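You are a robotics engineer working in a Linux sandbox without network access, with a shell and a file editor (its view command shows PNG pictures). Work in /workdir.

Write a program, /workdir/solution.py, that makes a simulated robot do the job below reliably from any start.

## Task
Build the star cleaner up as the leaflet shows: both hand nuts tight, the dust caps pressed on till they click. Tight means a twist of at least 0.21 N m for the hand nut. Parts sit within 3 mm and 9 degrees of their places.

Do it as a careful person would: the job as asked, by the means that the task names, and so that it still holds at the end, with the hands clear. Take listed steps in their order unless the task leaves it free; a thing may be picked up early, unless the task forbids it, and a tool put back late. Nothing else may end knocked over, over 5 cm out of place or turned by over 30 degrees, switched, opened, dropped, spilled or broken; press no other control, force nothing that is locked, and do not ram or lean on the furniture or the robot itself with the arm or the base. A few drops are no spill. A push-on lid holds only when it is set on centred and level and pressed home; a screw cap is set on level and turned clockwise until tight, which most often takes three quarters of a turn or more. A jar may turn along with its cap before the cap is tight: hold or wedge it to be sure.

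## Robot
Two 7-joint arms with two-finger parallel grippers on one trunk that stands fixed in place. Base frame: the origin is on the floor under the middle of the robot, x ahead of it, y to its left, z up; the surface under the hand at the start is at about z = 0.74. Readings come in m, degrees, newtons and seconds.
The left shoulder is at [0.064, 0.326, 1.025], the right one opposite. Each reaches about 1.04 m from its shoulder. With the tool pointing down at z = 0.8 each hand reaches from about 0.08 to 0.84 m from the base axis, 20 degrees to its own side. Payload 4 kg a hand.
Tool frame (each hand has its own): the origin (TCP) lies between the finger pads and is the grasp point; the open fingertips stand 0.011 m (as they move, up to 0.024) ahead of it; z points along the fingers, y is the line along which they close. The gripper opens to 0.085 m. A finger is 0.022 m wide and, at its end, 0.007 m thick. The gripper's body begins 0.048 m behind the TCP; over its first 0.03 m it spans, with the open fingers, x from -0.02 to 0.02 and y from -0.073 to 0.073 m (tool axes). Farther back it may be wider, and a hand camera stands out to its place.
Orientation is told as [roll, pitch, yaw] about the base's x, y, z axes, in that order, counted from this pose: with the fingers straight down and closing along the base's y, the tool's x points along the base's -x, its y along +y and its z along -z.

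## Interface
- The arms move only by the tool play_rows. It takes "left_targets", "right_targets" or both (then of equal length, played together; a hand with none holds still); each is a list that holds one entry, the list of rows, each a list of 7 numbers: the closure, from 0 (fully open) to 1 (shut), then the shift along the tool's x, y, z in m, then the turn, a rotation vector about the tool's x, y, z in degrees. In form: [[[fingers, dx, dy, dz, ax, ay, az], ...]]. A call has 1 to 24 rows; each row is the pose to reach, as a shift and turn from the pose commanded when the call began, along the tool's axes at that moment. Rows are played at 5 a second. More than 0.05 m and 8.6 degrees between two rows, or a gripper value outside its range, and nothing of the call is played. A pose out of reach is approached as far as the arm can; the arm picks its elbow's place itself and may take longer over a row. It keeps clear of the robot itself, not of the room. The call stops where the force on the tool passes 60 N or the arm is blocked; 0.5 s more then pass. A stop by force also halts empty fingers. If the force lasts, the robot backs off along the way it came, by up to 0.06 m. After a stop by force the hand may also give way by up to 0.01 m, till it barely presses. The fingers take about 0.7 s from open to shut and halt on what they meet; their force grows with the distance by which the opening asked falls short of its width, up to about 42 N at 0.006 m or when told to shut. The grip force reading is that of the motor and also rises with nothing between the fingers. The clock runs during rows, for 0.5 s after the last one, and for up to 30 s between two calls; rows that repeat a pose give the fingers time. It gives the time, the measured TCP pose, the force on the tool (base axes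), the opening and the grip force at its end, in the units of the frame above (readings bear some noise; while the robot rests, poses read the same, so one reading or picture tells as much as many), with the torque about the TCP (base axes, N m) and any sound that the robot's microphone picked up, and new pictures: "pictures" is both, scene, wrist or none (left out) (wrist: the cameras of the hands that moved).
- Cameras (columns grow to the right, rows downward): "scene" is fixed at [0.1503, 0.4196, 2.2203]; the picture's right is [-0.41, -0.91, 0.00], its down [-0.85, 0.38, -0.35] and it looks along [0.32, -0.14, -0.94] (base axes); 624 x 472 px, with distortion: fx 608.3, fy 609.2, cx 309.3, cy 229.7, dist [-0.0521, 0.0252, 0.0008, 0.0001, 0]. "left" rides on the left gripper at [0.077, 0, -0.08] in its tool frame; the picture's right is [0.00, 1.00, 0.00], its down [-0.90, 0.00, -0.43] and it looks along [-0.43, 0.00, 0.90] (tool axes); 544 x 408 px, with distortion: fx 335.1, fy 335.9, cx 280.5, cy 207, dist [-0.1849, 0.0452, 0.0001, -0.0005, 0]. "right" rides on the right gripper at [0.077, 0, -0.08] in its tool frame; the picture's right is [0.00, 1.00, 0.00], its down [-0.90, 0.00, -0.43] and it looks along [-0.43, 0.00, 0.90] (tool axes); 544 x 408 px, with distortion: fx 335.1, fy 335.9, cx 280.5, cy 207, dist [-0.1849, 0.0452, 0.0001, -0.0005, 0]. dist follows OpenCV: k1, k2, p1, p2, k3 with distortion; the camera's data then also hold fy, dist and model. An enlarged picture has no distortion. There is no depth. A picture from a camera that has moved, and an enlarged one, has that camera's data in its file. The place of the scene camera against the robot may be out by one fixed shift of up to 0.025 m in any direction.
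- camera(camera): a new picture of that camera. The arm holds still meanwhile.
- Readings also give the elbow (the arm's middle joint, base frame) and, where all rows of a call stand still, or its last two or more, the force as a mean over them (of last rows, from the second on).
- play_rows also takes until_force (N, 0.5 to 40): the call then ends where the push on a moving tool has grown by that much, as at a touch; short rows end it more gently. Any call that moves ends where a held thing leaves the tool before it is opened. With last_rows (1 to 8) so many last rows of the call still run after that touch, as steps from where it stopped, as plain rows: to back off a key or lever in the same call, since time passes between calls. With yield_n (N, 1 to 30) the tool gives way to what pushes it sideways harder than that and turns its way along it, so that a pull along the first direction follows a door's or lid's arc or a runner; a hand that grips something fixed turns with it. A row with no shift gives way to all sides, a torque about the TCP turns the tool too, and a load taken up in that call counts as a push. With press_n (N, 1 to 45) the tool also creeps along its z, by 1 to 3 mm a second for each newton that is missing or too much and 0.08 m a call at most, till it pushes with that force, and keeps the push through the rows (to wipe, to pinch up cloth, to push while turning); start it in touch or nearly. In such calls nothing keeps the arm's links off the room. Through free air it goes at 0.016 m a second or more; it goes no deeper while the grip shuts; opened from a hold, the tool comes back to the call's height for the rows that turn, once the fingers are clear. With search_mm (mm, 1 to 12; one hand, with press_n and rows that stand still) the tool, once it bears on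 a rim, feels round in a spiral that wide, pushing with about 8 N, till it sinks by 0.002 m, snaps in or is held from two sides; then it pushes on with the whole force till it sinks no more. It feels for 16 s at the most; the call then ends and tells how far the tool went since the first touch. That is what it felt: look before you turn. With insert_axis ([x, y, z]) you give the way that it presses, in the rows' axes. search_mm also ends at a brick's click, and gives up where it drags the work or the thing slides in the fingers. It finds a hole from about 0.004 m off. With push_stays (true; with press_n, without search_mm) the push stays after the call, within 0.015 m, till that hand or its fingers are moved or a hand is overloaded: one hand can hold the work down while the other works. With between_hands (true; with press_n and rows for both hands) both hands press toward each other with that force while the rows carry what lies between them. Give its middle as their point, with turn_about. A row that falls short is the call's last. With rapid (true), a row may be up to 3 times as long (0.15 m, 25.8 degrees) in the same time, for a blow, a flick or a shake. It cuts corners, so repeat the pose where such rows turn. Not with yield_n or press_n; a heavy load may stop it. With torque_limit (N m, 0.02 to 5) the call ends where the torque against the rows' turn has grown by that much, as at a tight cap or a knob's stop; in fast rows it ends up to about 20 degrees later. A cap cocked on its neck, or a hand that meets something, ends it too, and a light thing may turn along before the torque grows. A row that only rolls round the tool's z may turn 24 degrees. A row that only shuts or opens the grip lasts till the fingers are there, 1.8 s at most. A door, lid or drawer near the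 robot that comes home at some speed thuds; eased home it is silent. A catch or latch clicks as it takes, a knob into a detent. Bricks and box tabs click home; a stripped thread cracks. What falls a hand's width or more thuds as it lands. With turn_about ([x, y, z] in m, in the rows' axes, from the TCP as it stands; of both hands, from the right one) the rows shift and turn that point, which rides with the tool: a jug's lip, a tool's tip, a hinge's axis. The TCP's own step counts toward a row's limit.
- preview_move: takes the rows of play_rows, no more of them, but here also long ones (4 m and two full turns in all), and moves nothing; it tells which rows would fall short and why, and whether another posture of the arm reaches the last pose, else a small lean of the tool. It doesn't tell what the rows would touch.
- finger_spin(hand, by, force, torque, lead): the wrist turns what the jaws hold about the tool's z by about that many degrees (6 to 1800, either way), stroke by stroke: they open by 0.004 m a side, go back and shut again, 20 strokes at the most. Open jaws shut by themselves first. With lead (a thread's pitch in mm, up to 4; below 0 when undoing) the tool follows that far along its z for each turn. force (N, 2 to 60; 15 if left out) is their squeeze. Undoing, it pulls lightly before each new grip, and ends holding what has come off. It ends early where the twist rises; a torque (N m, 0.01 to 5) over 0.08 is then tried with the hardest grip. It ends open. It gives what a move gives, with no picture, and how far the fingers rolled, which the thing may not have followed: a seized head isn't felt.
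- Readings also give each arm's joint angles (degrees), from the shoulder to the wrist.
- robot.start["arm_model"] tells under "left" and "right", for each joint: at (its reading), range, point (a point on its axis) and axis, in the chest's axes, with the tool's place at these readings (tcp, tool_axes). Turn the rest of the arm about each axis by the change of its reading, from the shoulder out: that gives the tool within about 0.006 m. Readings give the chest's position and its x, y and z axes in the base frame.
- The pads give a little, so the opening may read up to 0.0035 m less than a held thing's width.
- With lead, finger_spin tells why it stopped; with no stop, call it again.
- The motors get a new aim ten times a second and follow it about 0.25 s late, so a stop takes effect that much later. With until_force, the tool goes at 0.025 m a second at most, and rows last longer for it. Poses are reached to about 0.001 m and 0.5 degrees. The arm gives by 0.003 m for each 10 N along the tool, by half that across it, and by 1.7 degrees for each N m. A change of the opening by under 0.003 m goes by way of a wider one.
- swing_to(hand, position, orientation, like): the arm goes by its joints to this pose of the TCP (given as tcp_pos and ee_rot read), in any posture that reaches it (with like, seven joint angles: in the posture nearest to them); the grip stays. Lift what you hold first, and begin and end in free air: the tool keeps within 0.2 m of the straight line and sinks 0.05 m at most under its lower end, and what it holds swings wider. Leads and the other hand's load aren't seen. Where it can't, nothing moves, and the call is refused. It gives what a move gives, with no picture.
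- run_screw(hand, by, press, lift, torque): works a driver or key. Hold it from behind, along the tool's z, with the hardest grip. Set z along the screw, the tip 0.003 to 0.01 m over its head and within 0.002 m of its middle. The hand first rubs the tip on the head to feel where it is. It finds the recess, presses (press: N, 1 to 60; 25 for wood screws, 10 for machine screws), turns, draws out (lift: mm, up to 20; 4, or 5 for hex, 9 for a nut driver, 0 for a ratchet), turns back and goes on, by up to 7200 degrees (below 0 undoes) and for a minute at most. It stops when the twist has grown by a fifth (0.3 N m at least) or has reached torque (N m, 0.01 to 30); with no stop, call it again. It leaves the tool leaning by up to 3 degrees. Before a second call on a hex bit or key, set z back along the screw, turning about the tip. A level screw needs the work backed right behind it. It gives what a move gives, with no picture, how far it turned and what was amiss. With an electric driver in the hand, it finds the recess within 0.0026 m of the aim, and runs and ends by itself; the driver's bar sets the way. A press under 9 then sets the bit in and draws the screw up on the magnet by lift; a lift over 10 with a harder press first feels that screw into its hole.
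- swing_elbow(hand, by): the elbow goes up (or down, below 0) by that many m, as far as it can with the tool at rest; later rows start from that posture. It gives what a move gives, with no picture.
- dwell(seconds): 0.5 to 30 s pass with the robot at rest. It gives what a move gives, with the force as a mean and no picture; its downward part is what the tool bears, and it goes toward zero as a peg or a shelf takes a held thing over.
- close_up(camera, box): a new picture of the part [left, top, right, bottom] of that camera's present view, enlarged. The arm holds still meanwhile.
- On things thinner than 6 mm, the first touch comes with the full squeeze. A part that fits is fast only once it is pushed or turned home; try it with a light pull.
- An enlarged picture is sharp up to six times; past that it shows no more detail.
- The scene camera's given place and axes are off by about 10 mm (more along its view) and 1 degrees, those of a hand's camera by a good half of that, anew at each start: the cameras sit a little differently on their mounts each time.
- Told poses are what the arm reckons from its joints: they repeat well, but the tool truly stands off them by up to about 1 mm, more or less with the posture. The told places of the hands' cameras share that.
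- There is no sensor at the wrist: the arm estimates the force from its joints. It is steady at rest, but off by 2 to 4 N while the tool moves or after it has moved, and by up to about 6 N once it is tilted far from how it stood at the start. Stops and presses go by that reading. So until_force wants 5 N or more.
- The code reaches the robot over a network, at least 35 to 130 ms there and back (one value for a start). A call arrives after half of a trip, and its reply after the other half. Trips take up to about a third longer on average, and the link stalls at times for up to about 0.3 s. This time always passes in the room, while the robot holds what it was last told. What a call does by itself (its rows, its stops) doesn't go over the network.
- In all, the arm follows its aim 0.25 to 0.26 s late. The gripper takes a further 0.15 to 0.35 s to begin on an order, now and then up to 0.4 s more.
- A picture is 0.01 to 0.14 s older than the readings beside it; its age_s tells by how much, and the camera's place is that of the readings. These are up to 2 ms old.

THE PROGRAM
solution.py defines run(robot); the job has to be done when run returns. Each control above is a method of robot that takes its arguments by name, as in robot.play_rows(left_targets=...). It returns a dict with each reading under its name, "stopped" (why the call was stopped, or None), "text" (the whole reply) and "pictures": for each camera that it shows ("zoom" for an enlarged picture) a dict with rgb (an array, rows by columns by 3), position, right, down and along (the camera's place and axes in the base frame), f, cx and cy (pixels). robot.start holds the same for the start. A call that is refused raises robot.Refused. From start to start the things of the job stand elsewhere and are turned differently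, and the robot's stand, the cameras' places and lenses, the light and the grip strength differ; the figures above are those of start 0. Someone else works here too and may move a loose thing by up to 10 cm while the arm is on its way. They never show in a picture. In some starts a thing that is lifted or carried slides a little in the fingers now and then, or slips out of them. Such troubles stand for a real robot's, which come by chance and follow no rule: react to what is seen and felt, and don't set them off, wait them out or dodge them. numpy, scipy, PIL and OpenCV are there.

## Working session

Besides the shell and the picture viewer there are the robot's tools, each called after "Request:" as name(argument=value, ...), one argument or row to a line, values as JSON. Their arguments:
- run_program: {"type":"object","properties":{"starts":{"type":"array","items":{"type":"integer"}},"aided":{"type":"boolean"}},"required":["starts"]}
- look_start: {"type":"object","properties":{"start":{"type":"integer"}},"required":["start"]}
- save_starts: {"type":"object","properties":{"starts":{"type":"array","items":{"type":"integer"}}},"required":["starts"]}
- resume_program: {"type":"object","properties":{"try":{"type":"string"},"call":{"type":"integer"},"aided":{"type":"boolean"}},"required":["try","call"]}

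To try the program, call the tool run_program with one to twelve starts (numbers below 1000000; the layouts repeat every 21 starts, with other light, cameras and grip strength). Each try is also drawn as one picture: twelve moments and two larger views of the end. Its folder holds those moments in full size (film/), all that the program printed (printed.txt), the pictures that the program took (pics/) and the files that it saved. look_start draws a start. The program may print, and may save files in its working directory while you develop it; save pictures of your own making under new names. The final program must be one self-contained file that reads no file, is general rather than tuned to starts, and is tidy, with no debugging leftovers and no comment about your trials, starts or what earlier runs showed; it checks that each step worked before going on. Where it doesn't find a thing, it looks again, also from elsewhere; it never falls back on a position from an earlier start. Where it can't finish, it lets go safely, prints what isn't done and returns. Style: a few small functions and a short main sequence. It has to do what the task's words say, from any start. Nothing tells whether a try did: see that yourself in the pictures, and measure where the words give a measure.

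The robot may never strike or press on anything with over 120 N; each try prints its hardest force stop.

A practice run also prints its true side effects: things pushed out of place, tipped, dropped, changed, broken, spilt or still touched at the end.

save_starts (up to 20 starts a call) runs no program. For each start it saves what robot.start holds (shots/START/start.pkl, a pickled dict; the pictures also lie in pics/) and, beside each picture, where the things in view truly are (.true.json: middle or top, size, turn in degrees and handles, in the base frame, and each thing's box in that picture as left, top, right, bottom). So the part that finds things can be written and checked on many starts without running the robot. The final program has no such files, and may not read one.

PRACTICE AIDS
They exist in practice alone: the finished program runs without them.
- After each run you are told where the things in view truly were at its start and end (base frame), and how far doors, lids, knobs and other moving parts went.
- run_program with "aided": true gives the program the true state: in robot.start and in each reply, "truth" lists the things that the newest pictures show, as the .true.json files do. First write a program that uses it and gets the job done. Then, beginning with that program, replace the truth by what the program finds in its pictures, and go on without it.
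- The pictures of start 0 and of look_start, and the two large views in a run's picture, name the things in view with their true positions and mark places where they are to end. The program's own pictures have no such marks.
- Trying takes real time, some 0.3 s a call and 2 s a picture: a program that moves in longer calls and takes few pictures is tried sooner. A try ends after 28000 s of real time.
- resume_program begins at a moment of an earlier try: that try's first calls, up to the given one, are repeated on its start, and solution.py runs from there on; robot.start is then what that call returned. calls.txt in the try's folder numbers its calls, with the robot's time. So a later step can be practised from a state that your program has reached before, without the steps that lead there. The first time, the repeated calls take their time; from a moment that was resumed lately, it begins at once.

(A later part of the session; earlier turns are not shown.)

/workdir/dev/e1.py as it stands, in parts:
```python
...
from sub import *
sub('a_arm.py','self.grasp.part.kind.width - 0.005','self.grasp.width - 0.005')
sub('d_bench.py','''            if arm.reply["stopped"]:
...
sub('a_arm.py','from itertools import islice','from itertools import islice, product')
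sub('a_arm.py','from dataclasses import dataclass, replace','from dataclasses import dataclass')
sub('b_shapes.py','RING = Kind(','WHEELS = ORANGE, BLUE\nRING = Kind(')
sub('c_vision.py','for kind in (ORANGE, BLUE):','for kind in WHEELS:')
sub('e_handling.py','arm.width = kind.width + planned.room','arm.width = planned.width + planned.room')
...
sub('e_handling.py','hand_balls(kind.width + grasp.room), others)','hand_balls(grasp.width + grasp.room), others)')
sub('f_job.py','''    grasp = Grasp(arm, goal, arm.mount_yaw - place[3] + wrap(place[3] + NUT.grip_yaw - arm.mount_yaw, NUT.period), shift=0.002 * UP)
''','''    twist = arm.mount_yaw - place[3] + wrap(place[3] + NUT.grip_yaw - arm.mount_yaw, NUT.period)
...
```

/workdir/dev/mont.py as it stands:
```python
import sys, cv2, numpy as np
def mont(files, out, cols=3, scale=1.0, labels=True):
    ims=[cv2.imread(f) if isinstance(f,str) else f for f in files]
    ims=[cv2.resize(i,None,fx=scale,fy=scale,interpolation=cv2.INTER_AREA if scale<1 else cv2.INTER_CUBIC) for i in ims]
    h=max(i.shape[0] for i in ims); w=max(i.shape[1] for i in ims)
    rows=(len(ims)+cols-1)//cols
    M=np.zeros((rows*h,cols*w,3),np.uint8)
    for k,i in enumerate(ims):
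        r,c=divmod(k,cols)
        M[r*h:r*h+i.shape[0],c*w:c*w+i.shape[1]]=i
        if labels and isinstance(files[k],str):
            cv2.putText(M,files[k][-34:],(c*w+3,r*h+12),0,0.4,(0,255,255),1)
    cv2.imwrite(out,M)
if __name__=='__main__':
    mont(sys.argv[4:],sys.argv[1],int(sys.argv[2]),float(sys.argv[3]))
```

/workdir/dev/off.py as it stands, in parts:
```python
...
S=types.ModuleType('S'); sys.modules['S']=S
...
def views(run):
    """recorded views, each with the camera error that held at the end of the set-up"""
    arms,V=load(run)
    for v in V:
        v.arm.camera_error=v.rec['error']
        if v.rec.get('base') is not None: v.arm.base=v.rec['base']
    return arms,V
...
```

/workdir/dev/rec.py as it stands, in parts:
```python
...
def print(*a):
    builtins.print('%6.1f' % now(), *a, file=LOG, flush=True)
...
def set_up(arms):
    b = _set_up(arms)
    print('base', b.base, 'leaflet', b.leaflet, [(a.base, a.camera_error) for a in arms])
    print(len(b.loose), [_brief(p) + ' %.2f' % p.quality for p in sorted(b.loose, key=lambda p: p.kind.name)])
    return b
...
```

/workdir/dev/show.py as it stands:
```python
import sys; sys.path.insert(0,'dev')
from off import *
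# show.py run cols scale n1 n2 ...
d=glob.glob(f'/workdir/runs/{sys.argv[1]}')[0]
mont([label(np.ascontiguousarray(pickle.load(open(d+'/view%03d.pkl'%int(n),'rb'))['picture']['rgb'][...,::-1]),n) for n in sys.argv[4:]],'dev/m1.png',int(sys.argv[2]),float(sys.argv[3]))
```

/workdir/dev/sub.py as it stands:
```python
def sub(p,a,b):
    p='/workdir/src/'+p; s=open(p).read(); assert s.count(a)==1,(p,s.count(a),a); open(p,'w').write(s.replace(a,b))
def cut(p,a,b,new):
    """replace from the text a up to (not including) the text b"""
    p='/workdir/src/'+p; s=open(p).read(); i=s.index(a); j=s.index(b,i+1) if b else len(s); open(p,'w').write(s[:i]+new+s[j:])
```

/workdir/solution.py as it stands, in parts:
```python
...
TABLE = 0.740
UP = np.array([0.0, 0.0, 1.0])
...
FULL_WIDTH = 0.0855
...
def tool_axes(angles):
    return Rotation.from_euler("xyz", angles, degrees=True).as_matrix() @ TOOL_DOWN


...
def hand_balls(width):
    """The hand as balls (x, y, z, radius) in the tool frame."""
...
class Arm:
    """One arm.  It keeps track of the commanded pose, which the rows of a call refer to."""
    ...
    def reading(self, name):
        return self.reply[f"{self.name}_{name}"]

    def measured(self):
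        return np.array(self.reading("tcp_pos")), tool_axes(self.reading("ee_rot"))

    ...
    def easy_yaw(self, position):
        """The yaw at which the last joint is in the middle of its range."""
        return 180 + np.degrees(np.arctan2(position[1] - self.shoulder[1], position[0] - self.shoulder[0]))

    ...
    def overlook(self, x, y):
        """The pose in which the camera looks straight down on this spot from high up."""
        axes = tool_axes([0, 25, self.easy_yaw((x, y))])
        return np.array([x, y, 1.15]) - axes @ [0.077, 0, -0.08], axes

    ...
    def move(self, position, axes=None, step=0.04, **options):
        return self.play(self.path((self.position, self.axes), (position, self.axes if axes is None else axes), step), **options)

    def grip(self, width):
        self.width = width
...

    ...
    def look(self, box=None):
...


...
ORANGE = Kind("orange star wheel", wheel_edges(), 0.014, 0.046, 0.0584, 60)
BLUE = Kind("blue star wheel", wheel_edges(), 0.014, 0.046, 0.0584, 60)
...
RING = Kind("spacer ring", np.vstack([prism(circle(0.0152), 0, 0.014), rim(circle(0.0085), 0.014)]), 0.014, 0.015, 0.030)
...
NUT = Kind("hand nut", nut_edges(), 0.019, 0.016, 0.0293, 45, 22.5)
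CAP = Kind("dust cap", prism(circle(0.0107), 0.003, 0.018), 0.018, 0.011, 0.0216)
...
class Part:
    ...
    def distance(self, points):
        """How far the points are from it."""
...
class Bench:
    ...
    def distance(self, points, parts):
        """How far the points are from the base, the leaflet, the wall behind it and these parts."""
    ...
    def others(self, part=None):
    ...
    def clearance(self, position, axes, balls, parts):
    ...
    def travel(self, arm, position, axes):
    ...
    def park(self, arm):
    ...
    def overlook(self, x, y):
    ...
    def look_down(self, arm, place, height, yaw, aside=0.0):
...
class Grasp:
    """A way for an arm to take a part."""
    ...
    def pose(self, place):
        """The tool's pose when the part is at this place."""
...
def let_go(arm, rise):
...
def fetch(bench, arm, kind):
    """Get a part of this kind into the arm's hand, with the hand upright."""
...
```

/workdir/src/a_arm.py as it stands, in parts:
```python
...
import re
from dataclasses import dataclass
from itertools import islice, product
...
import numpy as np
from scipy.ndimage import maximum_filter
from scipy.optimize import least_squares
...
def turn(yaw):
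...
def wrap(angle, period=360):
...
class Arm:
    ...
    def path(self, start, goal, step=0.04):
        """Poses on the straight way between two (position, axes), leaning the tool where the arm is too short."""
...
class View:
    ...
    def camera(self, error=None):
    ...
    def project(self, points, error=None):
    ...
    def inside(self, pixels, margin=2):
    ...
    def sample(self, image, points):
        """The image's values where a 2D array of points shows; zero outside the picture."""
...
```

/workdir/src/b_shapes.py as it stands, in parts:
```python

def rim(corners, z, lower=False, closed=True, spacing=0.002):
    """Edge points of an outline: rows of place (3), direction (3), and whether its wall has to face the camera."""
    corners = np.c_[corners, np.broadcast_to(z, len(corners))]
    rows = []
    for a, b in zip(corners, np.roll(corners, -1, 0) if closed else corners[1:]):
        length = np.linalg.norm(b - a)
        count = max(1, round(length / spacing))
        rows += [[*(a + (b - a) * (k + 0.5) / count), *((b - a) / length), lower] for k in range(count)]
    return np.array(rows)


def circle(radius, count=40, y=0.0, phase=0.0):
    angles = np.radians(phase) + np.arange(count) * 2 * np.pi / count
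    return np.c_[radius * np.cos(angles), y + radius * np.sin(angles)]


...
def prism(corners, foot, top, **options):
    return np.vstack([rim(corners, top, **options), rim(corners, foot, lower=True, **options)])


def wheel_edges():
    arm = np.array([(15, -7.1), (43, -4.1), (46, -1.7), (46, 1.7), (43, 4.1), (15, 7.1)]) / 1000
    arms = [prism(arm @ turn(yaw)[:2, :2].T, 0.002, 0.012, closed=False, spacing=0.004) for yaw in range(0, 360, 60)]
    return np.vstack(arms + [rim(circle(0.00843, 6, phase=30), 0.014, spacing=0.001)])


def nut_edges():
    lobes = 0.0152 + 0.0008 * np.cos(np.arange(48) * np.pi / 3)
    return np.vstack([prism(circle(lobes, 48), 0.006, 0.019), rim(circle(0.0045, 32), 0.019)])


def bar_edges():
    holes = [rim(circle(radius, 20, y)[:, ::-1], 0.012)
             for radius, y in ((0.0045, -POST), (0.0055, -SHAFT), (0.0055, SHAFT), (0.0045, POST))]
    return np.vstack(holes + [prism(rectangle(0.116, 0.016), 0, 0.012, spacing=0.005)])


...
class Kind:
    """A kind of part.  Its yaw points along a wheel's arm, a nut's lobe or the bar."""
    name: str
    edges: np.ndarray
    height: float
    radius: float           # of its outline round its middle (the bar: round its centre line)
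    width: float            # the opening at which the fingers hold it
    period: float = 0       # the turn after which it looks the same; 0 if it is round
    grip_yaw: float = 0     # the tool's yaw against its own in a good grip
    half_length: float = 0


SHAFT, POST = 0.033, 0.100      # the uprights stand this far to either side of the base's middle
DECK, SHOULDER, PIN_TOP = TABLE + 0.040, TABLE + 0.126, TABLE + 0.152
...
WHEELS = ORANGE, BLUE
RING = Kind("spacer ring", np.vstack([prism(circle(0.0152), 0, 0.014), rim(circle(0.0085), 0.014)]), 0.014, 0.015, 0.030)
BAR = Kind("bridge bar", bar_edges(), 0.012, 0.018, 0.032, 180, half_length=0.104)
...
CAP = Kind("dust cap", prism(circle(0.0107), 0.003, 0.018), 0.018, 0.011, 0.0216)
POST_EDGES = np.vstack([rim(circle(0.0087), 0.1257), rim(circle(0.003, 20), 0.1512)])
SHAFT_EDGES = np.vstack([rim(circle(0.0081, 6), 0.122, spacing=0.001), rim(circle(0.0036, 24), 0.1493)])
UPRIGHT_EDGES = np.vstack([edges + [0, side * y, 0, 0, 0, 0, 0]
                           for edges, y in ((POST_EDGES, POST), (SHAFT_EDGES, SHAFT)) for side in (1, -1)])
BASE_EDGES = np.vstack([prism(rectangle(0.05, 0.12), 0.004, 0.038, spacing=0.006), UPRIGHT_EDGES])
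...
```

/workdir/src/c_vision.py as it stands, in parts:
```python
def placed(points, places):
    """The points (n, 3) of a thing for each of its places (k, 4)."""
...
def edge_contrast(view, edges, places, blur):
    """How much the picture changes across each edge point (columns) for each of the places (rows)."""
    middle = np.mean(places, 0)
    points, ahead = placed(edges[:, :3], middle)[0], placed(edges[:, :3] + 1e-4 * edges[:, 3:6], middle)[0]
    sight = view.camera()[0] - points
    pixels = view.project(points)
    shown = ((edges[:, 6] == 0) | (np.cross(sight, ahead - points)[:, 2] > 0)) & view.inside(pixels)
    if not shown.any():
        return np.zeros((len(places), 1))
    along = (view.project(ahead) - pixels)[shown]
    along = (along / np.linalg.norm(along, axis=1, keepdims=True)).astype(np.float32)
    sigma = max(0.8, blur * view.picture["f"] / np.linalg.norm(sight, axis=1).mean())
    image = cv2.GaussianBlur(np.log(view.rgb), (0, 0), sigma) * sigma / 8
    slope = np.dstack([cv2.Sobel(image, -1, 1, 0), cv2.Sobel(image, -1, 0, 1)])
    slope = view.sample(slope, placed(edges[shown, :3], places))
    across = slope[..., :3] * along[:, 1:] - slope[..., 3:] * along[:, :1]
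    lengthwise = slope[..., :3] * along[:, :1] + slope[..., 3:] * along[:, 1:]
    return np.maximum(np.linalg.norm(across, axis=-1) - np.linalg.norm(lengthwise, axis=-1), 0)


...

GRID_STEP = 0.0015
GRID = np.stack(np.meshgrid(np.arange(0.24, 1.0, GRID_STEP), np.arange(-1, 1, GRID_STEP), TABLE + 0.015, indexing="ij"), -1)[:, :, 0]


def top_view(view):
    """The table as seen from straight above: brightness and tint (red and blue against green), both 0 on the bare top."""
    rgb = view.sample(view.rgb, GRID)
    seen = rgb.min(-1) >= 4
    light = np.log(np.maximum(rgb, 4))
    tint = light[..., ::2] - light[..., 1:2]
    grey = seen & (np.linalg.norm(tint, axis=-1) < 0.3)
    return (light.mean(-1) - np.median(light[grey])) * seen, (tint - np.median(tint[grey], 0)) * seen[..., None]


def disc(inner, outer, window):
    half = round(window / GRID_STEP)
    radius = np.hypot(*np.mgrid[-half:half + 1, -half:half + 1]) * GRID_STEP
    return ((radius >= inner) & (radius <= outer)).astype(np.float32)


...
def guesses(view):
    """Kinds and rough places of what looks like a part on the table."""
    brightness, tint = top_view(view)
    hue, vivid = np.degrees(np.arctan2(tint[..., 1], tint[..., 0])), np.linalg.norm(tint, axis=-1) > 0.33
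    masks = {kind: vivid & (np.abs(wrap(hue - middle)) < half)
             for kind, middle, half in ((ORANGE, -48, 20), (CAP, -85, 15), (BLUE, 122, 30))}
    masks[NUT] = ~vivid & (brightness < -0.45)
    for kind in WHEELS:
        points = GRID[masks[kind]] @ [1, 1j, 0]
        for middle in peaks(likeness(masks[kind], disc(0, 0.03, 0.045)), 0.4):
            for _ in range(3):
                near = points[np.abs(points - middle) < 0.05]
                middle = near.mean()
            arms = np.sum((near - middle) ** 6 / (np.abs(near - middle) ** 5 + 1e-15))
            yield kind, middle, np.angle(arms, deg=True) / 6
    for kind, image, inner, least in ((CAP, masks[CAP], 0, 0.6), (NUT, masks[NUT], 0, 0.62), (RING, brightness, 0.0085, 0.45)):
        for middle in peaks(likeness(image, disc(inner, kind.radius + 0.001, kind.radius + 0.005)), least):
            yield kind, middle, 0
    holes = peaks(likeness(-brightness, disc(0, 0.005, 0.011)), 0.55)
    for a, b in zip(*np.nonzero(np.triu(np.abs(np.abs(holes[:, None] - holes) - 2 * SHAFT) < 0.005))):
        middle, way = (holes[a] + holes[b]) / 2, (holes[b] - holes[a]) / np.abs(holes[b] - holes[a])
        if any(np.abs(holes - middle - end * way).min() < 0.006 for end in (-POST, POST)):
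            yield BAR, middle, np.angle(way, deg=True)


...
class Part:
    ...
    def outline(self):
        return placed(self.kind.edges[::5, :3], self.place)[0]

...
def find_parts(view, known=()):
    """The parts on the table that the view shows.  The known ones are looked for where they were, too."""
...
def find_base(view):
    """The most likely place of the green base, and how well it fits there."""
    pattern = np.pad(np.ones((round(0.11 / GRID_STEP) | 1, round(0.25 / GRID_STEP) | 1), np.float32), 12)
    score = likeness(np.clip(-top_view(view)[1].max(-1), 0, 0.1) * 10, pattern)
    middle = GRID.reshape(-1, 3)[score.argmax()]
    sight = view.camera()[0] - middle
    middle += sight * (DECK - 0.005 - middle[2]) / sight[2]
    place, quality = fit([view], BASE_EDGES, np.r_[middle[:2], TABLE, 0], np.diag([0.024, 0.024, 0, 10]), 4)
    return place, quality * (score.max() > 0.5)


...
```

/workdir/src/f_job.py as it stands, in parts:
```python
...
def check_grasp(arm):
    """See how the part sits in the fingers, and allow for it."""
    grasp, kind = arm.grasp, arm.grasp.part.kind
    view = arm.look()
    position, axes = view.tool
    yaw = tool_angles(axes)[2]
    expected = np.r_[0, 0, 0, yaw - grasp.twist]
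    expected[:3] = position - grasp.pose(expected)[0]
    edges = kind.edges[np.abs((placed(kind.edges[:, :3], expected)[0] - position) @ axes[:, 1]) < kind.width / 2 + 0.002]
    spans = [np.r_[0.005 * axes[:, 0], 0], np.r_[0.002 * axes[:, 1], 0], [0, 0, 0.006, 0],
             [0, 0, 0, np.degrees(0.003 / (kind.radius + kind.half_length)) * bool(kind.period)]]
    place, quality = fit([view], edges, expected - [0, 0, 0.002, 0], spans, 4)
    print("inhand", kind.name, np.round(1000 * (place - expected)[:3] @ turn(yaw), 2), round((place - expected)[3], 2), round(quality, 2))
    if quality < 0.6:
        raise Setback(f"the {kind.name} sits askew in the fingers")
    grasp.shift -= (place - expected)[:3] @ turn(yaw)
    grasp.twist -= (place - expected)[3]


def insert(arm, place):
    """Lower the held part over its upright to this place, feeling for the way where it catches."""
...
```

View /workdir/dev/m1.png

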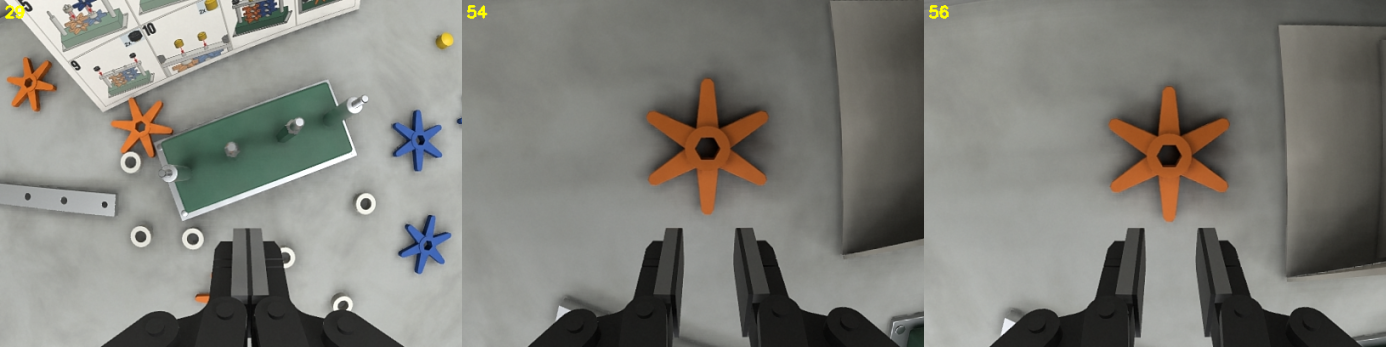

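```bash
cd /workdir && cp solution.py dev/good_019_dev.py && cat src/*.py > dev/good_019.py && cat > dev/x_odd.py <<'EOF'


def tip_over(bench, arm, spot, lean=72):
    yaw = arm.easy_yaw(spot)
    axes = tool_axes([0, lean, yaw])
    at = np.r_[spot[:2], TABLE + 0.024] - 0.016 * axes[:, 2] * [1, 1, 0]
    bench.travel(arm, at + 0.06 * UP, axes)
    arm.move(at, axes, 0.004, until_force=8)
    print('tip', arm.measured()[0] - at, arm.reading('joint angles'), arm.reading('elbow'))
    let_go(arm, 0.06)
    return yaw


def regrip(bench, arm, kind, spot, yaw):
    part = Part(kind, np.r_[spot[:2], TABLE, yaw])
    grasp = Grasp(arm, part, 0, kind.width, 0.03)
    position, axes = grasp.pose(part.place)
    arm.width = kind.width + 0.03
    bench.travel(arm, position + 0.08 * UP, axes)
    arm.look()
    arm.move(position, axes, 0.005, until_force=8)
    arm.grip(0)
    arm.grasp = grasp
    arm.move(position + 0.04 * UP, axes)


def clear_spot(bench, arm, extra=0.04):
    spots = [np.array([x, y, TABLE]) for x in np.arange(0.5, 0.8, 0.02) for y in np.arange(-0.6, 0.6, 0.02) if y * arm.side > 0.05]
    spots = [s for s in spots if 0.6 < np.linalg.norm((s - arm.shoulder)[:2]) < 0.72 and bench.distance(s, bench.others()) > extra]
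    for s in sorted(spots, key=lambda s: abs(s[1] - bench.base[1])):
        axes = tool_axes([0, 72, arm.easy_yaw(s)])
        if bench.clearance(s + 0.024 * UP, axes, hand_balls(0.05), bench.others()) > 0.012:
            return s


def drop(bench, arm, at, lean=0):
    grasp = arm.grasp
    bench.travel(arm, np.array(at), tool_axes([0, lean, arm.easy_yaw(at)]))
    arm.grasp = None
    arm.grip(grasp.width + 0.02)
    arm.move(arm.position + 0.05 * UP)


def _run(robot):
    arms = left, right = [Arm(robot, "left", 1), Arm(robot, "right", -1)]
    bench = set_up(arms)
    for kind, arm, twice in ((RING, left, 0), (CAP, right, 0), (CAP, right, 1), (NUT, right, 0), (NUT, right, 1)):
        try:
            fetch(bench, arm, kind)
            spot = clear_spot(bench, arm)
            yaw = tip_over(bench, arm, spot)
            if twice:
                regrip(bench, arm, kind, spot, yaw)
                tip_over(bench, arm, spot)
            bench.mounted.append(Part(kind, np.r_[spot, 0]))
            print('staged', kind.name, twice, spot, yaw)
            bench.look_down(arm, spot, 0.85, yaw)
        except Setback as e:
            print(e)
    b = bench.base
    ring = min((p for p in bench.loose if p.kind is RING), key=lambda p: -p.place[1])
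    bench.loose.remove(ring); bench.mounted.append(ring)
    for kind, arm, at in ((ORANGE, left, ring.place[:3] + [0.025, 0, 0.06]), (ORANGE, left, b[:3] + [-0.065, 0.08, 0.2]), (BLUE, right, b[:3] + [-0.02, -0.075, 0.2]),
                          (RING, right, b[:3] + [-0.03, 0.0, 0.2]), (RING, right, b[:3] + [0.01, 0.06, 0.2]), (BLUE, right, b[:3] + [-0.062, -0.02, 0.12])):
        try:
            fetch(bench, arm, kind)
            drop(bench, arm, at)
        except Setback as e:
            print(e)
    for arm in arms:
        arm.width = FULL_WIDTH
    print('final views')
    for y in (0.36, 0.24, 0.12, 0, -0.12, -0.24, -0.36):
        for x in (0.5, 0.68):
            bench.overlook(x, b[1] + y)
    for arm in arms:
        bench.park(arm)
EOF
cat src/*.py dev/rec.py dev/x_odd.py > solution.py
```

```text
(no output)
```

Request:
run_program(
  starts=[1,8],
)

```text
start 1: the program ran to its end; ended at 552 s after 242 calls; force stops 0; side effects: none; picture: runs/020_start1/film.png
truly, at the start (base frame, m): orange star wheel middle [0.442, 0.197, 0.747], turned -92.0 degrees; spacer ring middle [0.553, 0.089, 0.747], turned -42.0 degrees; blue star wheel middle [0.421, -0.107, 0.747], turned -66.0 degrees; spacer ring middle [0.787, -0.047, 0.747], turned -108.0 degrees; orange star wheel middle [0.608, 0.192, 0.747], turned -51.0 degrees; spacer ring middle [0.518, -0.075, 0.747], turned -161.0 degrees; blue star wheel middle [0.571, -0.226, 0.747], turned -56.0 degrees; spacer ring middle [0.573, 0.028, 0.747], turned 55.0 degrees; orange star wheel middle [0.636, 0.327, 0.747], turned 67.0 degrees; spacer ring middle [0.409, 0.04, 0.747], turned -34.0 degrees; blue star wheel middle [0.7, -0.307, 0.747], turned -11.0 degrees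; spacer ring middle [0.453, -0.274, 0.747], turned 53.0 degrees; bridge bar middle [0.882, 0.324, 0.746], turned 109.0 degrees; hand nut middle [0.768, -0.168, 0.749], turned -58.0 degrees; dust cap middle [0.792, -0.346, 0.749], turned 20.0 degrees; hand nut middle [0.519, -0.367, 0.749], turned -99.0 degrees
truly, at the end (base frame, m): orange star wheel middle [0.567, 0.085, 0.747], turned -130.0 degrees; spacer ring middle [0.657, 0.464, 0.754], turned -75.0 degrees; blue star wheel middle [0.421, -0.107, 0.747], turned -66.0 degrees; spacer ring middle [0.787, -0.047, 0.747], turned -108.0 degrees; orange star wheel middle [0.608, 0.192, 0.747], turned -51.0 degrees; spacer ring middle [0.707, 0.061, 0.787], turned -163.0 degrees; blue star wheel middle [0.577, -0.056, 0.757], turned -34.0 degrees; spacer ring middle [0.567, 0.026, 0.747], turned 57.0 degrees; orange star wheel middle [0.448, 0.042, 0.754], turned 15.0 degrees; spacer ring middle [0.408, 0.04, 0.747], turned -33.0 degrees; blue star wheel middle [0.558, -0.017, 0.748], turned -129.0 degrees; spacer ring middle [0.647, -0.067, 0.787], turned 56.0 degrees; bridge bar middle [0.882, 0.324, 0.746], turned 109.0 degrees; hand nut middle [0.614, -0.557, 0.749], turned -137.0 degrees; dust cap middle [0.657, -0.48, 0.749], turned 137.0 degrees; hand nut middle [0.653, -0.4, 0.755], turned -97.0 degrees

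start 8: the program ran to its end; ended at 335 s after 129 calls; force stops 0; side effects: star nut is still touched; picture: runs/020_start8/film.png
truly, at the start (base frame, m): orange star wheel middle [0.491, 0.17, 0.747], turned -78.0 degrees; spacer ring middle [0.387, -0.182, 0.747], turned -145.0 degrees; blue star wheel middle [0.502, -0.392, 0.747], turned 150.0 degrees; spacer ring middle [0.381, -0.097, 0.747], turned 20.0 degrees; orange star wheel middle [0.638, 0.282, 0.747], turned -152.0 degrees; spacer ring middle [0.512, -0.089, 0.747], turned 172.0 degrees; blue star wheel middle [0.675, -0.261, 0.747], turned -59.0 degrees; spacer ring middle [0.579, -0.201, 0.747], turned -67.0 degrees; orange star wheel middle [0.516, 0.332, 0.747], turned 85.0 degrees; spacer ring middle [0.454, -0.045, 0.747], turned -133.0 degrees; blue star wheel middle [0.645, -0.41, 0.747], turned 83.0 degrees; spacer ring middle [0.585, 0.106, 0.747], turned -27.0 degrees; bridge bar middle [0.767, 0.298, 0.746], turned -89.0 degrees; hand nut middle [0.56, 0.005, 0.749], turned -80.0 degrees; dust cap middle [0.774, -0.243, 0.749], turned -90.0 degrees; hand nut middle [0.913, -0.315, 0.749], turned -85.0 degrees
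truly, at the end (base frame, m): orange star wheel middle [0.491, 0.17, 0.747], turned -78.0 degrees; spacer ring middle [0.387, -0.182, 0.747], turned -145.0 degrees; spacer ring middle [0.381, -0.097, 0.747], turned 20.0 degrees; orange star wheel middle [0.638, 0.282, 0.747], turned -152.0 degrees; spacer ring middle [0.512, -0.089, 0.747], turned 172.0 degrees; blue star wheel middle [0.675, -0.261, 0.747], turned -59.0 degrees; spacer ring middle [0.579, -0.201, 0.747], turned -67.0 degrees; orange star wheel middle [0.516, 0.332, 0.747], turned 85.0 degrees; spacer ring middle [0.697, 0.419, 0.754], turned -85.0 degrees; blue star wheel middle [0.645, -0.41, 0.747], turned 83.0 degrees; spacer ring middle [0.585, 0.106, 0.747], turned -27.0 degrees; bridge bar middle [0.767, 0.298, 0.746], turned -89.0 degrees; hand nut middle [0.561, 0.005, 0.785], turned -79.0 degrees; dust cap middle [0.643, -0.537, 0.751], turned -108.0 degrees; hand nut middle [0.913, -0.315, 0.749], turned -85.0 degrees; dust cap middle [0.595, -0.599, 0.749], turned 37.0 degrees
line 1054, in tip_over
    yaw = arm.easy_yaw(spot)
  File "solution.py", line 99, in easy_yaw
    return 180 + np.degrees(np.arctan2(position[1] - self.shoulder[1], position[0] - self.shoulder[0]))
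                                       ~~~~~~~~^^^
TypeError: 'NoneType' object is not subscriptable
```

```bash
cd /workdir && grep -E "staged|tip |view|final|play" runs/020_start1/log.txt | awk '$1>180' | sed 's/  */ /g' | cut -c1-170 | grep -v look_again
```

```text
 181.9 view 25 look_down right [ 0.674 -0.052 0.946] [ 0. -0. -90.] [16.1, 63.1, -43.9, 27.5, 38.7, 96.1, 54.8]
 183.7 view 26 look_down right [ 0.673 -0.119 0.947] [ 0. -0. -90.] [6.1, 58.9, -47.2, 40.0, 39.1, 91.3, 55.7]
 185.2 view 27 look_down right [ 0.673 -0.111 0.947] [ 0. -0. -90.] [7.1, 59.3, -47.0, 39.1, 39.1, 91.6, 55.4]
 212.2 tip [0.0006 0.0001 0. ] [-8.2, 71.1, 5.2, 126.2, -0.7, -88.9, -5.5] [0.4529, 0.3921, 1.1601]
 215.3 staged spacer ring 0 [0.66 0.46 0.74] 192.22512267573583
 219.1 view 29 look_down left [0.66 0.46 0.85] [ 0. 0. -168.] [-15.2, 51.4, -6.3, 63.0, 5.4, 65.8, -3.2]
 243.1 tip [ 0.0004 -0.0004 0.0003] [3.0, 69.6, 14.0, 110.6, -1.1, -70.4, -13.8] [0.455, -0.3151, 1.1702]
 246.3 staged dust cap 0 [ 0.76 -0.42 0.74] 172.67359333983046
 250.3 view 31 look_down right [ 0.76 -0.42 0.85] [ 0. 0. 173.] [-8.6, 68.5, -6.5, 25.5, 6.2, 85.9, -1.5]
 284.4 tip [ 0.0004 -0.0006 0.0008] [-11.4, 70.8, 3.8, 125.5, 0.0, -88.0, -3.8] [0.4479, -0.4141, 1.163]
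 291.9 view 34 regrip right [ 0.66 -0.48 0.848] [ 0. -0. 166.] [-15.5, 52.2, -3.3, 61.6, 3.0, 66.4, -1.8]
 306.4 tip [ 0.0002 -0.0002 0.0009] [-11.3, 70.8, 3.5, 125.5, -0.5, -88.2, -3.7] [0.449, -0.413, 1.163]
 309.4 staged dust cap 1 [ 0.66 -0.48 0.74] 165.96375653207355
 313.2 view 35 look_down right [ 0.66 -0.48 0.85] [ 0. 0. 166.] [-15.8, 51.6, -3.7, 62.3, 3.3, 65.9, -2.0]
 331.4 tip [ 0.0003 -0.0003 0.0006] [-12.9, 72.1, -7.2, 127.6, 1.5, -91.0, 7.7] [0.4488, -0.425, 1.155]
 334.3 staged hand nut 0 [ 0.66 -0.4 0.74] 173.34557495399343
 338.2 view 37 look_down right [ 0.66 -0.4 0.85] [ -0. 0. 174.] [-3.3, 49.6, 7.4, 66.7, -6.5, 63.9, 4.6]
 357.5 tip [ 0.0005 -0.0004 0.0004] [-17.3, 71.4, 6.2, 127.7, -1.1, -90.4, -6.7] [0.4391, -0.4539, 1.1579]
 364.7 view 39 regrip right [ 0.62 -0.56 0.847] [ 0. 0. 158.] [-25.9, 50.5, -7.4, 65.9, 6.5, 63.9, -4.1]
 379.2 tip [ 0.0002 -0.0003 0.001 ] [-15.9, 71.8, 8.0, 127.7, -1.3, -90.9, -8.5] [0.443, -0.4451, 1.1559]
 381.9 staged hand nut 1 [ 0.62 -0.56 0.74] 157.67134362198087
 385.8 view 40 look_down right [ 0.62 -0.56 0.85] [ -0. 0. 157.] [-26.2, 50.2, -7.7, 65.8, 6.3, 64.2, -3.9]
 423.3 play left True {} ['heard: thud'] aim [0.6079 0.0614 0.9396] at [0.6079 0.0614 0.9396] [1.8, 0.7, 0.9] 0.078 [18.7, 47.8, -17.5, 55.2, 13.0, 79.1, -7.1]
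 464.4 play right True {} ['heard: thud'] aim [ 0.6438 -0.0194 0.9407] at [ 0.6439 -0.0195 0.9408] [1.5, -0.5, -0.2] 0.0496 [22.9, 56.9, -18.5, 35.9, 15.4, 88.7, -5.8]
 481.3 play right True {} ['heard: thud'] aim [0.683 0.0421 0.9401] at [0.683 0.0422 0.94 ] [1.6, -1.2, 0.3] 0.0496 [29.0, 67.4, -18.3, 12.6, 17.2, 95.0, -2.1]
 499.9 final views
 507.5 view 47 overlook left [0.464 0.341 1.045] [ -0. 25. -179.] [-10.8, -2.1, -8.6, 114.6, -0.8, 42.5, 1.1]
 509.9 view 48 overlook left [0.644 0.341 1.044] [ -0. 25. -179.] [-8.4, 22.0, -10.6, 85.1, 6.2, 48.5, -4.6]
 512.7 view 49 overlook left [0.465 0.23 1.045] [ -0. 25. 166.] [-4.9, 0.0, -18.4, 112.5, -0.2, 42.6, 0.5]
 515.2 view 50 overlook left [0.645 0.227 1.045] [ -0. 25. 170.] [0.3, 23.4, -14.4, 83.5, 9.1, 48.9, -6.9]
 517.8 view 51 overlook left [0.468 0.118 1.046] [ -0. 25. 152.] [5.9, 6.1, -23.6, 106.5, 4.6, 42.8, -4.0]
 520.4 view 52 overlook left [0.646 0.114 1.044] [ -0. 25. 160.] [8.5, 28.2, -19.1, 76.6, 13.2, 52.1, -9.0]
 528.6 view 53 overlook right [ 0.471 -0.039 1.045] [ 0. 25. -145.] [6.9, 13.7, -35.1, 99.5, 13.7, 44.7, -11.7]
 531.0 view 54 overlook right [ 0.648 -0.035 1.044] [ -0. 25. -153.] [12.0, 33.9, -26.8, 69.0, 19.9, 55.8, -12.3]
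 533.9 view 55 overlook right [ 0.466 -0.153 1.046] [ 0. 25. -156.] [-6.8, 4.5, -32.2, 108.4, 4.4, 43.0, -3.8]
 536.3 view 56 overlook right [ 0.646 -0.149 1.045] [ 0. 25. -163.] [1.9, 27.2, -24.5, 79.1, 16.7, 51.5, -12.1]
 539.2 view 57 overlook right [ 0.464 -0.265 1.045] [ -0. 25. -171.] [-15.2, -1.0, -23.3, 113.2, -1.5, 42.9, 2.0]
 541.6 view 58 overlook right [ 0.644 -0.263 1.045] [ 0. 25. -173.] [-8.8, 23.7, -22.8, 84.2, 13.9, 49.3, -10.3]
 544.5 view 59 overlook right [ 0.464 -0.375 1.045] [ 0. 25. 174.] [-24.9, -1.7, -17.7, 114.0, -1.1, 42.6, 1.2]
 547.1 view 60 overlook right [ 0.644 -0.375 1.044] [ 0. 25. 175.] [-17.1, 22.9, -18.5, 84.6, 11.2, 49.1, -8.7]
```

```bash
cd /workdir && python3 dev/show.py 020_start1 3 0.9 29 31 35 37 40 60 51 53 54
```

```text
(no output)
```

View /workdir/dev/m1.png

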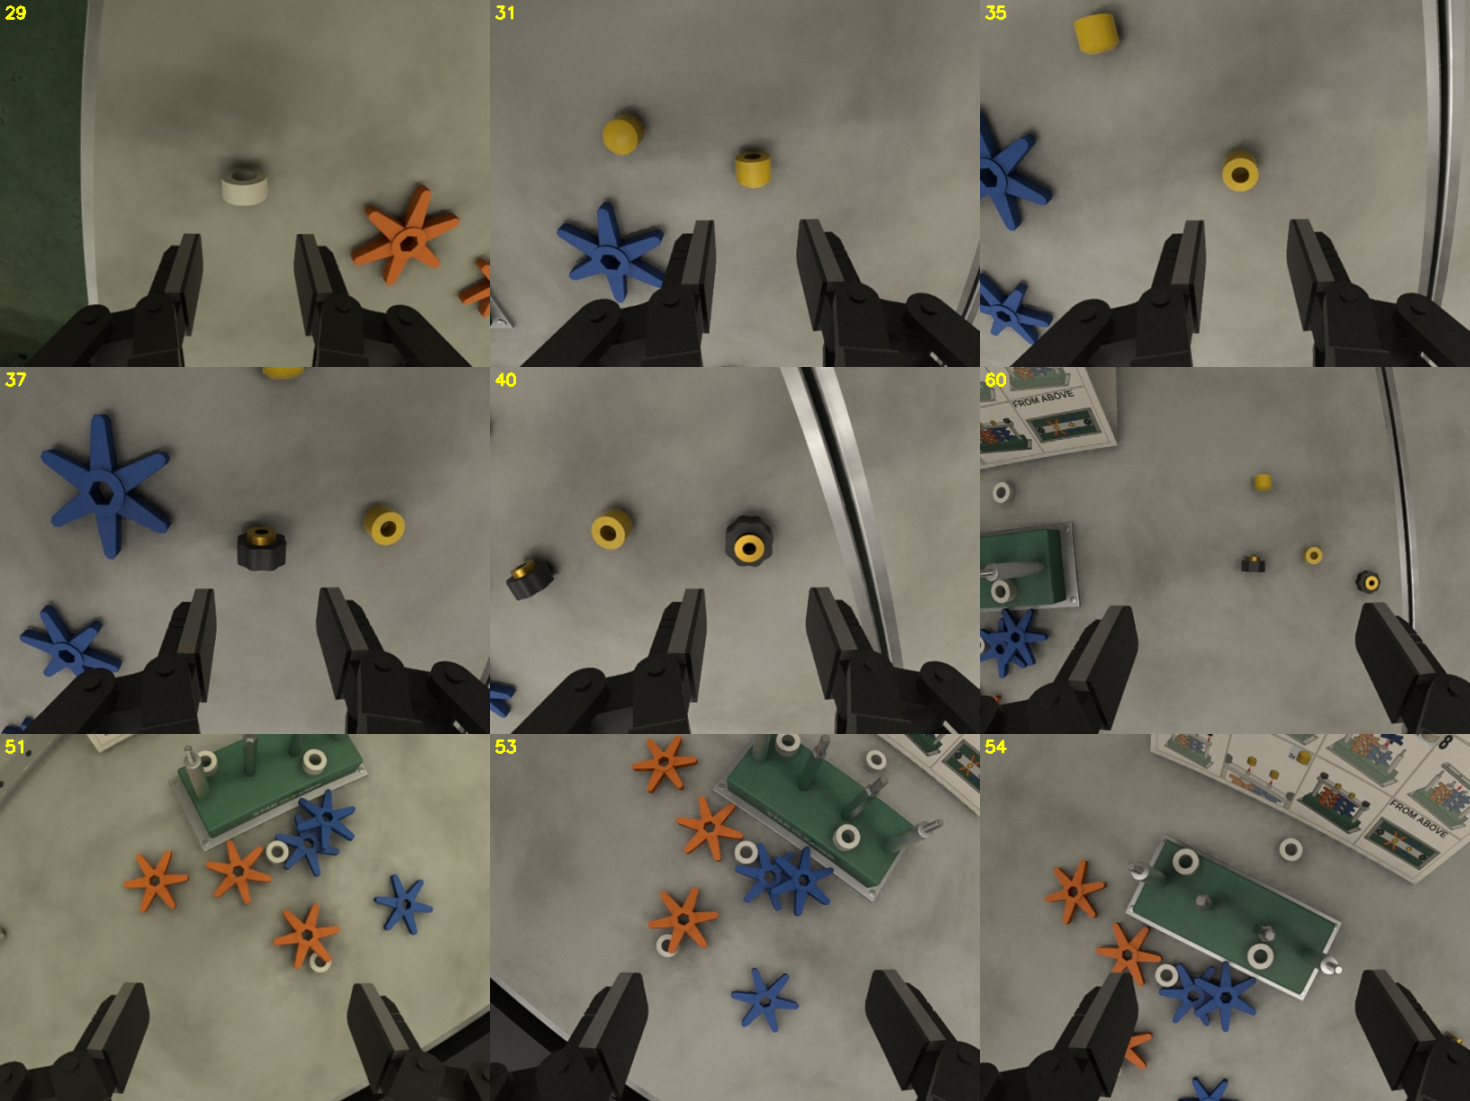

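```bash
cd /workdir && cp -r src dev/src_019 && cat > dev/e2.py <<'EOF'
import sys; sys.path.insert(0,'/workdir/dev')
from sub import *
sub('a_arm.py','from dataclasses import dataclass','from dataclasses import dataclass, replace')
sub('a_arm.py','from scipy.ndimage import maximum_filter','from scipy.ndimage import gaussian_filter, maximum_filter')
cut('b_shapes.py','def rim(','def circle','''def rim(corners, z, face=1, hole=False, closed=True, spacing=0.002):
    """Edge points round a face that looks up (1) or down (-1): place, direction, and the normals of face and wall."""
    corners = np.c_[corners, np.broadcast_to(z, len(corners))]
    points = []
    for a, b in zip(corners, np.roll(corners, -1, 0) if closed else corners[1:]):
        count, way = max(1, round(np.linalg.norm(b - a) / spacing)), (b - a) / np.linalg.norm(b - a)
        points += [[a + (b - a) * (k + 0.5) / count, way, face * UP, np.cross(way, UP) * (not hole)] for k in range(count)]
    return np.array(points)


def round_wall(radius, foot, top):
    """Edge points of a round wall; they only show where they lie on its outline."""
    return np.array([[turn(yaw) @ [radius, 0, z], UP, turn(yaw - 7.5)[:, 0], turn(yaw + 7.5)[:, 0]]
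                     for yaw in range(0, 360, 15) for z in np.arange(foot + 0.001, top, 0.0015)])


''')
sub('b_shapes.py','rim(corners, foot, lower=True, **options)','rim(corners, foot, -1, **options)')
sub('b_shapes.py','rim(circle(0.00843, 6, phase=30), 0.014, spacing=0.001)','rim(circle(0.00843, 6, phase=30), 0.014, hole=True, spacing=0.001)')
sub('b_shapes.py','rim(circle(0.0045, 32), 0.019)','rim(circle(0.0045, 32), 0.019, hole=True)')
sub('b_shapes.py','rim(circle(radius, 20, y)[:, ::-1], 0.012)','rim(circle(radius, 20, y)[:, ::-1], 0.012, hole=True)')
sub('b_shapes.py','rim(circle(0.0085), 0.014)','rim(circle(0.0085), 0.014, hole=True)')
sub('b_shapes.py','''    half_length: float = 0
''','''    half_length: float = 0
    whole: object = None    # of a part that has come to lie askew: its own kind, and how it is turned
    tipping: object = Rotation.identity()
''')
sub('b_shapes.py','[edges + [0, side * y, 0, 0, 0, 0, 0]\n','[edges + np.outer([1, 0, 0, 0], [0, side * y, 0])\n')
sub('b_shapes.py','POST_EDGES = np','''UNDERSIDES = {
    RING: [round_wall(0.0152, 0, 0.014), rim(circle(0.0085), 0, -1, True)],
    CAP: [round_wall(0.0107, 0.003, 0.018), rim(circle(0.0055), 0.003, -1, True)],
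    NUT: [round_wall(0.0155, 0.006, 0.019), rim(circle(0.009), 0, -1), rim(circle(0.003, 20), 0, -1, True)]}
POST_EDGES = np''')
open('/workdir/src/b_shapes.py','a').write('''

def tipped(kind, tilt, spin=0):
    """The shape of a part that is spun about its own axis and then tilted about y."""
    tipping = Rotation.from_euler("zy", [spin, -tilt], degrees=True)
    edges = np.vstack([kind.edges, *UNDERSIDES.get(kind, [])]) @ tipping.as_matrix().T
    edges[:, 0] -= [*tipping.apply(kind.height / 2 * UP)[:2], edges[:, 0, 2].min()]
    return replace(kind, edges=edges, height=edges[:, 0, 2].max(), whole=kind, tipping=tipping)


def ways_to_lie(kind):
    """The shapes in which a fallen part may come to rest, each with the turn after which it looks the same."""
    if kind in WHEELS:
        tilts = [(tilt, spin) for tilt in (12, 25, 40, 60) for spin in (0, 30)]
    else:
        tilts = {BAR: [(6, 0), (12, 0), (20, 0), (30, 0), (40, 0)], RING: [(25, 0), (90, 0)]}.get(kind, [(90, 22.5), (180, 0)])
    return [(tipped(kind, tilt, spin), 360 if tilt % 180 else kind.period) for tilt, spin in [(0, 0)] + tilts]
''')
cut('c_vision.py','    middle = np.mean(places, 0)','    if not shown.any','''    middle = np.mean(places, 0)
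    points, ways, *normals = np.moveaxis(edges @ turn(middle[3]).T, 1, 0)
    points, ahead = points + middle[:3], points + middle[:3] + 1e-4 * ways
    sight = view.camera()[0] - points
    pixels = view.project(points)
    face, wall = (np.sum(normal * sight, -1) > 0 for normal in normals)
    sharp = np.sum(normals[0] * normals[1], -1) < 0.5
    shown = ((face != wall) | (face & sharp)) & view.inside(pixels)
''')
sub('c_vision.py','placed(edges[shown, :3], places)','placed(edges[shown, 0], places)')
sub('c_vision.py','self.kind.edges[::5, :3]','self.kind.edges[::5, 0]')
sub('f_job.py','placed(kind.edges[:, :3], expected)','placed(kind.edges[:, 0], expected)')
cut('c_vision.py','def top_view','def disc','''def shades(view):
    """The picture's brightness and tint (red and blue against green), all 0 on the bare table."""
    light = np.log(view.rgb)
    image = np.dstack([light.mean(-1), light[..., ::2] - light[..., 1:2]])
    table = view.sample(image, GRID[::3, ::3])
    return image - np.median(table[(table[..., 0] > 1) & (np.linalg.norm(table[..., 1:], axis=-1) < 0.3)], 0)


def coloured(shade, kind):
    """Where these shades are those of this kind of part."""
    vivid = np.linalg.norm(shade[..., 1:], axis=-1) > 0.33
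    if kind in HUES:
        hue, spread = HUES[kind]
        return vivid & (np.abs(wrap(np.degrees(np.arctan2(shade[..., 2], shade[..., 1])) - hue)) < spread)
    return ~vivid & (shade[..., 0] < -0.45 if kind is NUT else shade[..., 0] > 0.13)


''')
sub('c_vision.py','GRID_STEP = 0.0015\n','HUES = {ORANGE: (-48, 20), CAP: (-85, 15), BLUE: (122, 30)}\nGRID_STEP = 0.0015\n')
cut('c_vision.py','    brightness, tint = top_view(view)','    for kind in WHEELS','''    top = view.sample(shades(view), GRID)
    brightness, masks = top[..., 0], {kind: coloured(top, kind) for kind in (*WHEELS, CAP, NUT)}
''')
sub('c_vision.py','-top_view(view)[1].max(-1)','-view.sample(shades(view), GRID)[..., 1:].max(-1)')
EOF
python3 dev/e2.py; cat > dev/regress.py <<'EOF'
import sys; sys.path.insert(0,'dev')
from off import *
import importlib
O=types.ModuleType('O'); sys.modules['O']=O
exec(compile(open('dev/good_019.py').read(),'old','exec'),O.__dict__)
n=d=0
for run in sys.argv[1:]:
    arms,V=views(run)
    for i,v in enumerate(V[:26:2]):
        a=O.find_parts(v); b=S.find_parts(v); n+=len(a)
        for p in a:
            if not any(q.kind.name==p.kind.name and np.linalg.norm(q.place[:2]-p.place[:2])<0.001 for q in b): print(run,2*i,'lost',p.kind.name,p.place,round(p.quality,2))
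        for q in b:
            if not any(q.kind.name==p.kind.name and np.linalg.norm(q.place[:2]-p.place[:2])<0.001 for p in a): print(run,2*i,'new',q.kind.name,q.place,round(q.quality,2))
    print(run,O.find_base(V[1]),S.find_base(V[1]))
print(n)
EOF
python3 dev/regress.py 019_start21 019_start26 019_start30
```

```text
019_start21 6 lost blue star wheel [ 0.5695 -0.3372  0.74   24.722 ] 0.89
019_start21 12 new blue star wheel [  0.7042  -0.2972   0.74   -23.7121] 0.93
019_start21 (array([ 0.6746,  0.08  ,  0.74  , -0.0926]), np.float64(0.843915343915344)) (array([ 0.6746,  0.08  ,  0.74  , -0.0926]), np.float64(0.843915343915344))
019_start26 (array([0.6742, 0.2821, 0.74  , 0.1852]), np.float64(0.8888888888888888)) (array([0.6742, 0.2821, 0.74  , 0.1852]), np.float64(0.8888888888888888))
019_start30 4 new dust cap [ 0.8238 -0.3587  0.74    0.    ] 1.0
019_start30 (array([ 0.6747, -0.0714,  0.74  ,  0.    ]), np.float64(0.91005291005291)) (array([ 0.6747, -0.0714,  0.74  ,  0.    ]), np.float64(0.91005291005291))
229
```

```bash
cd /workdir && cat > dev/shade_stat.py <<'EOF'
import sys; sys.path.insert(0,'dev')
from off import *
for run in sys.argv[1:]:
    arms,V=views(run); R={}
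    for v in V[1:11]:
        if v.tool[0][2]<1: continue
        sh=S.shades(v)
        for p in S.find_parts(v):
            if p.kind is S.RING: pts=np.c_[S.circle(0.012),np.full(40,0.014)]
            elif p.kind is S.BAR: pts=np.c_[np.linspace(-.11,.11,40),np.tile([.01,-.01],20),np.full(40,0.012)]
            else: continue
            R.setdefault(p.kind.name,[]).append(np.median(v.sample(sh,S.placed(pts,p.place))[0],0))
        t=v.sample(sh,S.GRID[100:330:3,500:830:3]); t=t[(t[...,0]!=0)&(np.linalg.norm(t[...,1:],axis=-1)<0.1)]
        if len(t)>500: R.setdefault('table',[]).append(np.percentile(t[:,0],[10,50,90]))
    print(run,'ring',np.percentile(np.array(R['spacer ring'])[:,0],[0,50]).round(2),'bar',np.array(R.get('bridge bar',[])).round(2).tolist(),'table',np.median(R['table'],0).round(2))
EOF
python3 dev/shade_stat.py $(ls runs | grep -E "^019")
```

```text
019_start21 ring [0.22 0.34] bar [[-0.03999999910593033, -0.009999999776482582, 0.029999999329447746], [0.07000000029802322, -0.0, 0.029999999329447746]] table [-0.4   0.    0.11]
019_start22 ring [0.29 0.38] bar [[0.029999999329447746, 0.0, 0.009999999776482582]] table [-0.79  0.01  0.11]
019_start23 ring [0.24 0.34] bar [[-0.029999999329447746, -0.0, 0.019999999552965164], [0.07000000029802322, -0.0, 0.029999999329447746]] table [-0.74  0.01  0.09]
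019_start24 ring [0.25 0.33] bar [[0.019999999552965164, -0.009999999776482582, 0.019999999552965164], [0.14000000059604645, -0.0, 0.029999999329447746]] table [-0.46  0.    0.09]
019_start25 ring [0.26 0.33] bar [[0.07999999821186066, -0.009999999776482582, 0.029999999329447746], [0.33000001311302185, -0.009999999776482582, 0.029999999329447746]] table [-0.45 -0.01  0.08]
019_start26 ring [0.22 0.33] bar [[-0.05000000074505806, -0.009999999776482582, 0.019999999552965164], [0.0, -0.009999999776482582, 0.019999999552965164], [0.11999999731779099, -0.009999999776482582, 0.029999999329447746]] table [-0.69  0.02  0.09]
019_start27 ring [0.22 0.34] bar [[0.019999999552965164, -0.009999999776482582, 0.029999999329447746], [0.3100000023841858, -0.009999999776482582, 0.03999999910593033], [0.15000000596046448, -0.009999999776482582, 0.029999999329447746]] table [-0.32  0.02  0.09]
019_start28 ring [0.28 0.36] bar [[0.05999999865889549, -0.009999999776482582, 0.029999999329447746], [0.07000000029802322, -0.009999999776482582, 0.029999999329447746], [0.25, -0.0, 0.05000000074505806]] table [-0.38  0.02  0.1 ]
019_start29 ring [0.26 0.34] bar [[-0.009999999776482582, -0.009999999776482582, 0.029999999329447746], [0.18000000715255737, -0.0, 0.03999999910593033]] table [-0.47  0.    0.1 ]
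019_start30 ring [0.23 0.34] bar [[-0.0, 0.0, 0.019999999552965164]] table [-0.42 -0.    0.11]
019_start31 ring [0.29 0.35] bar [[0.07999999821186066, -0.0, 0.019999999552965164]] table [-0.4  -0.    0.09]
019_start46 ring [0.25 0.32] bar [[-0.11999999731779099, -0.0, 0.0], [0.09000000357627869, -0.009999999776482582, 0.03999999910593033], [0.36000001430511475, -0.0, 0.05000000074505806]] table [-0.42 -0.03  0.1 ]
```

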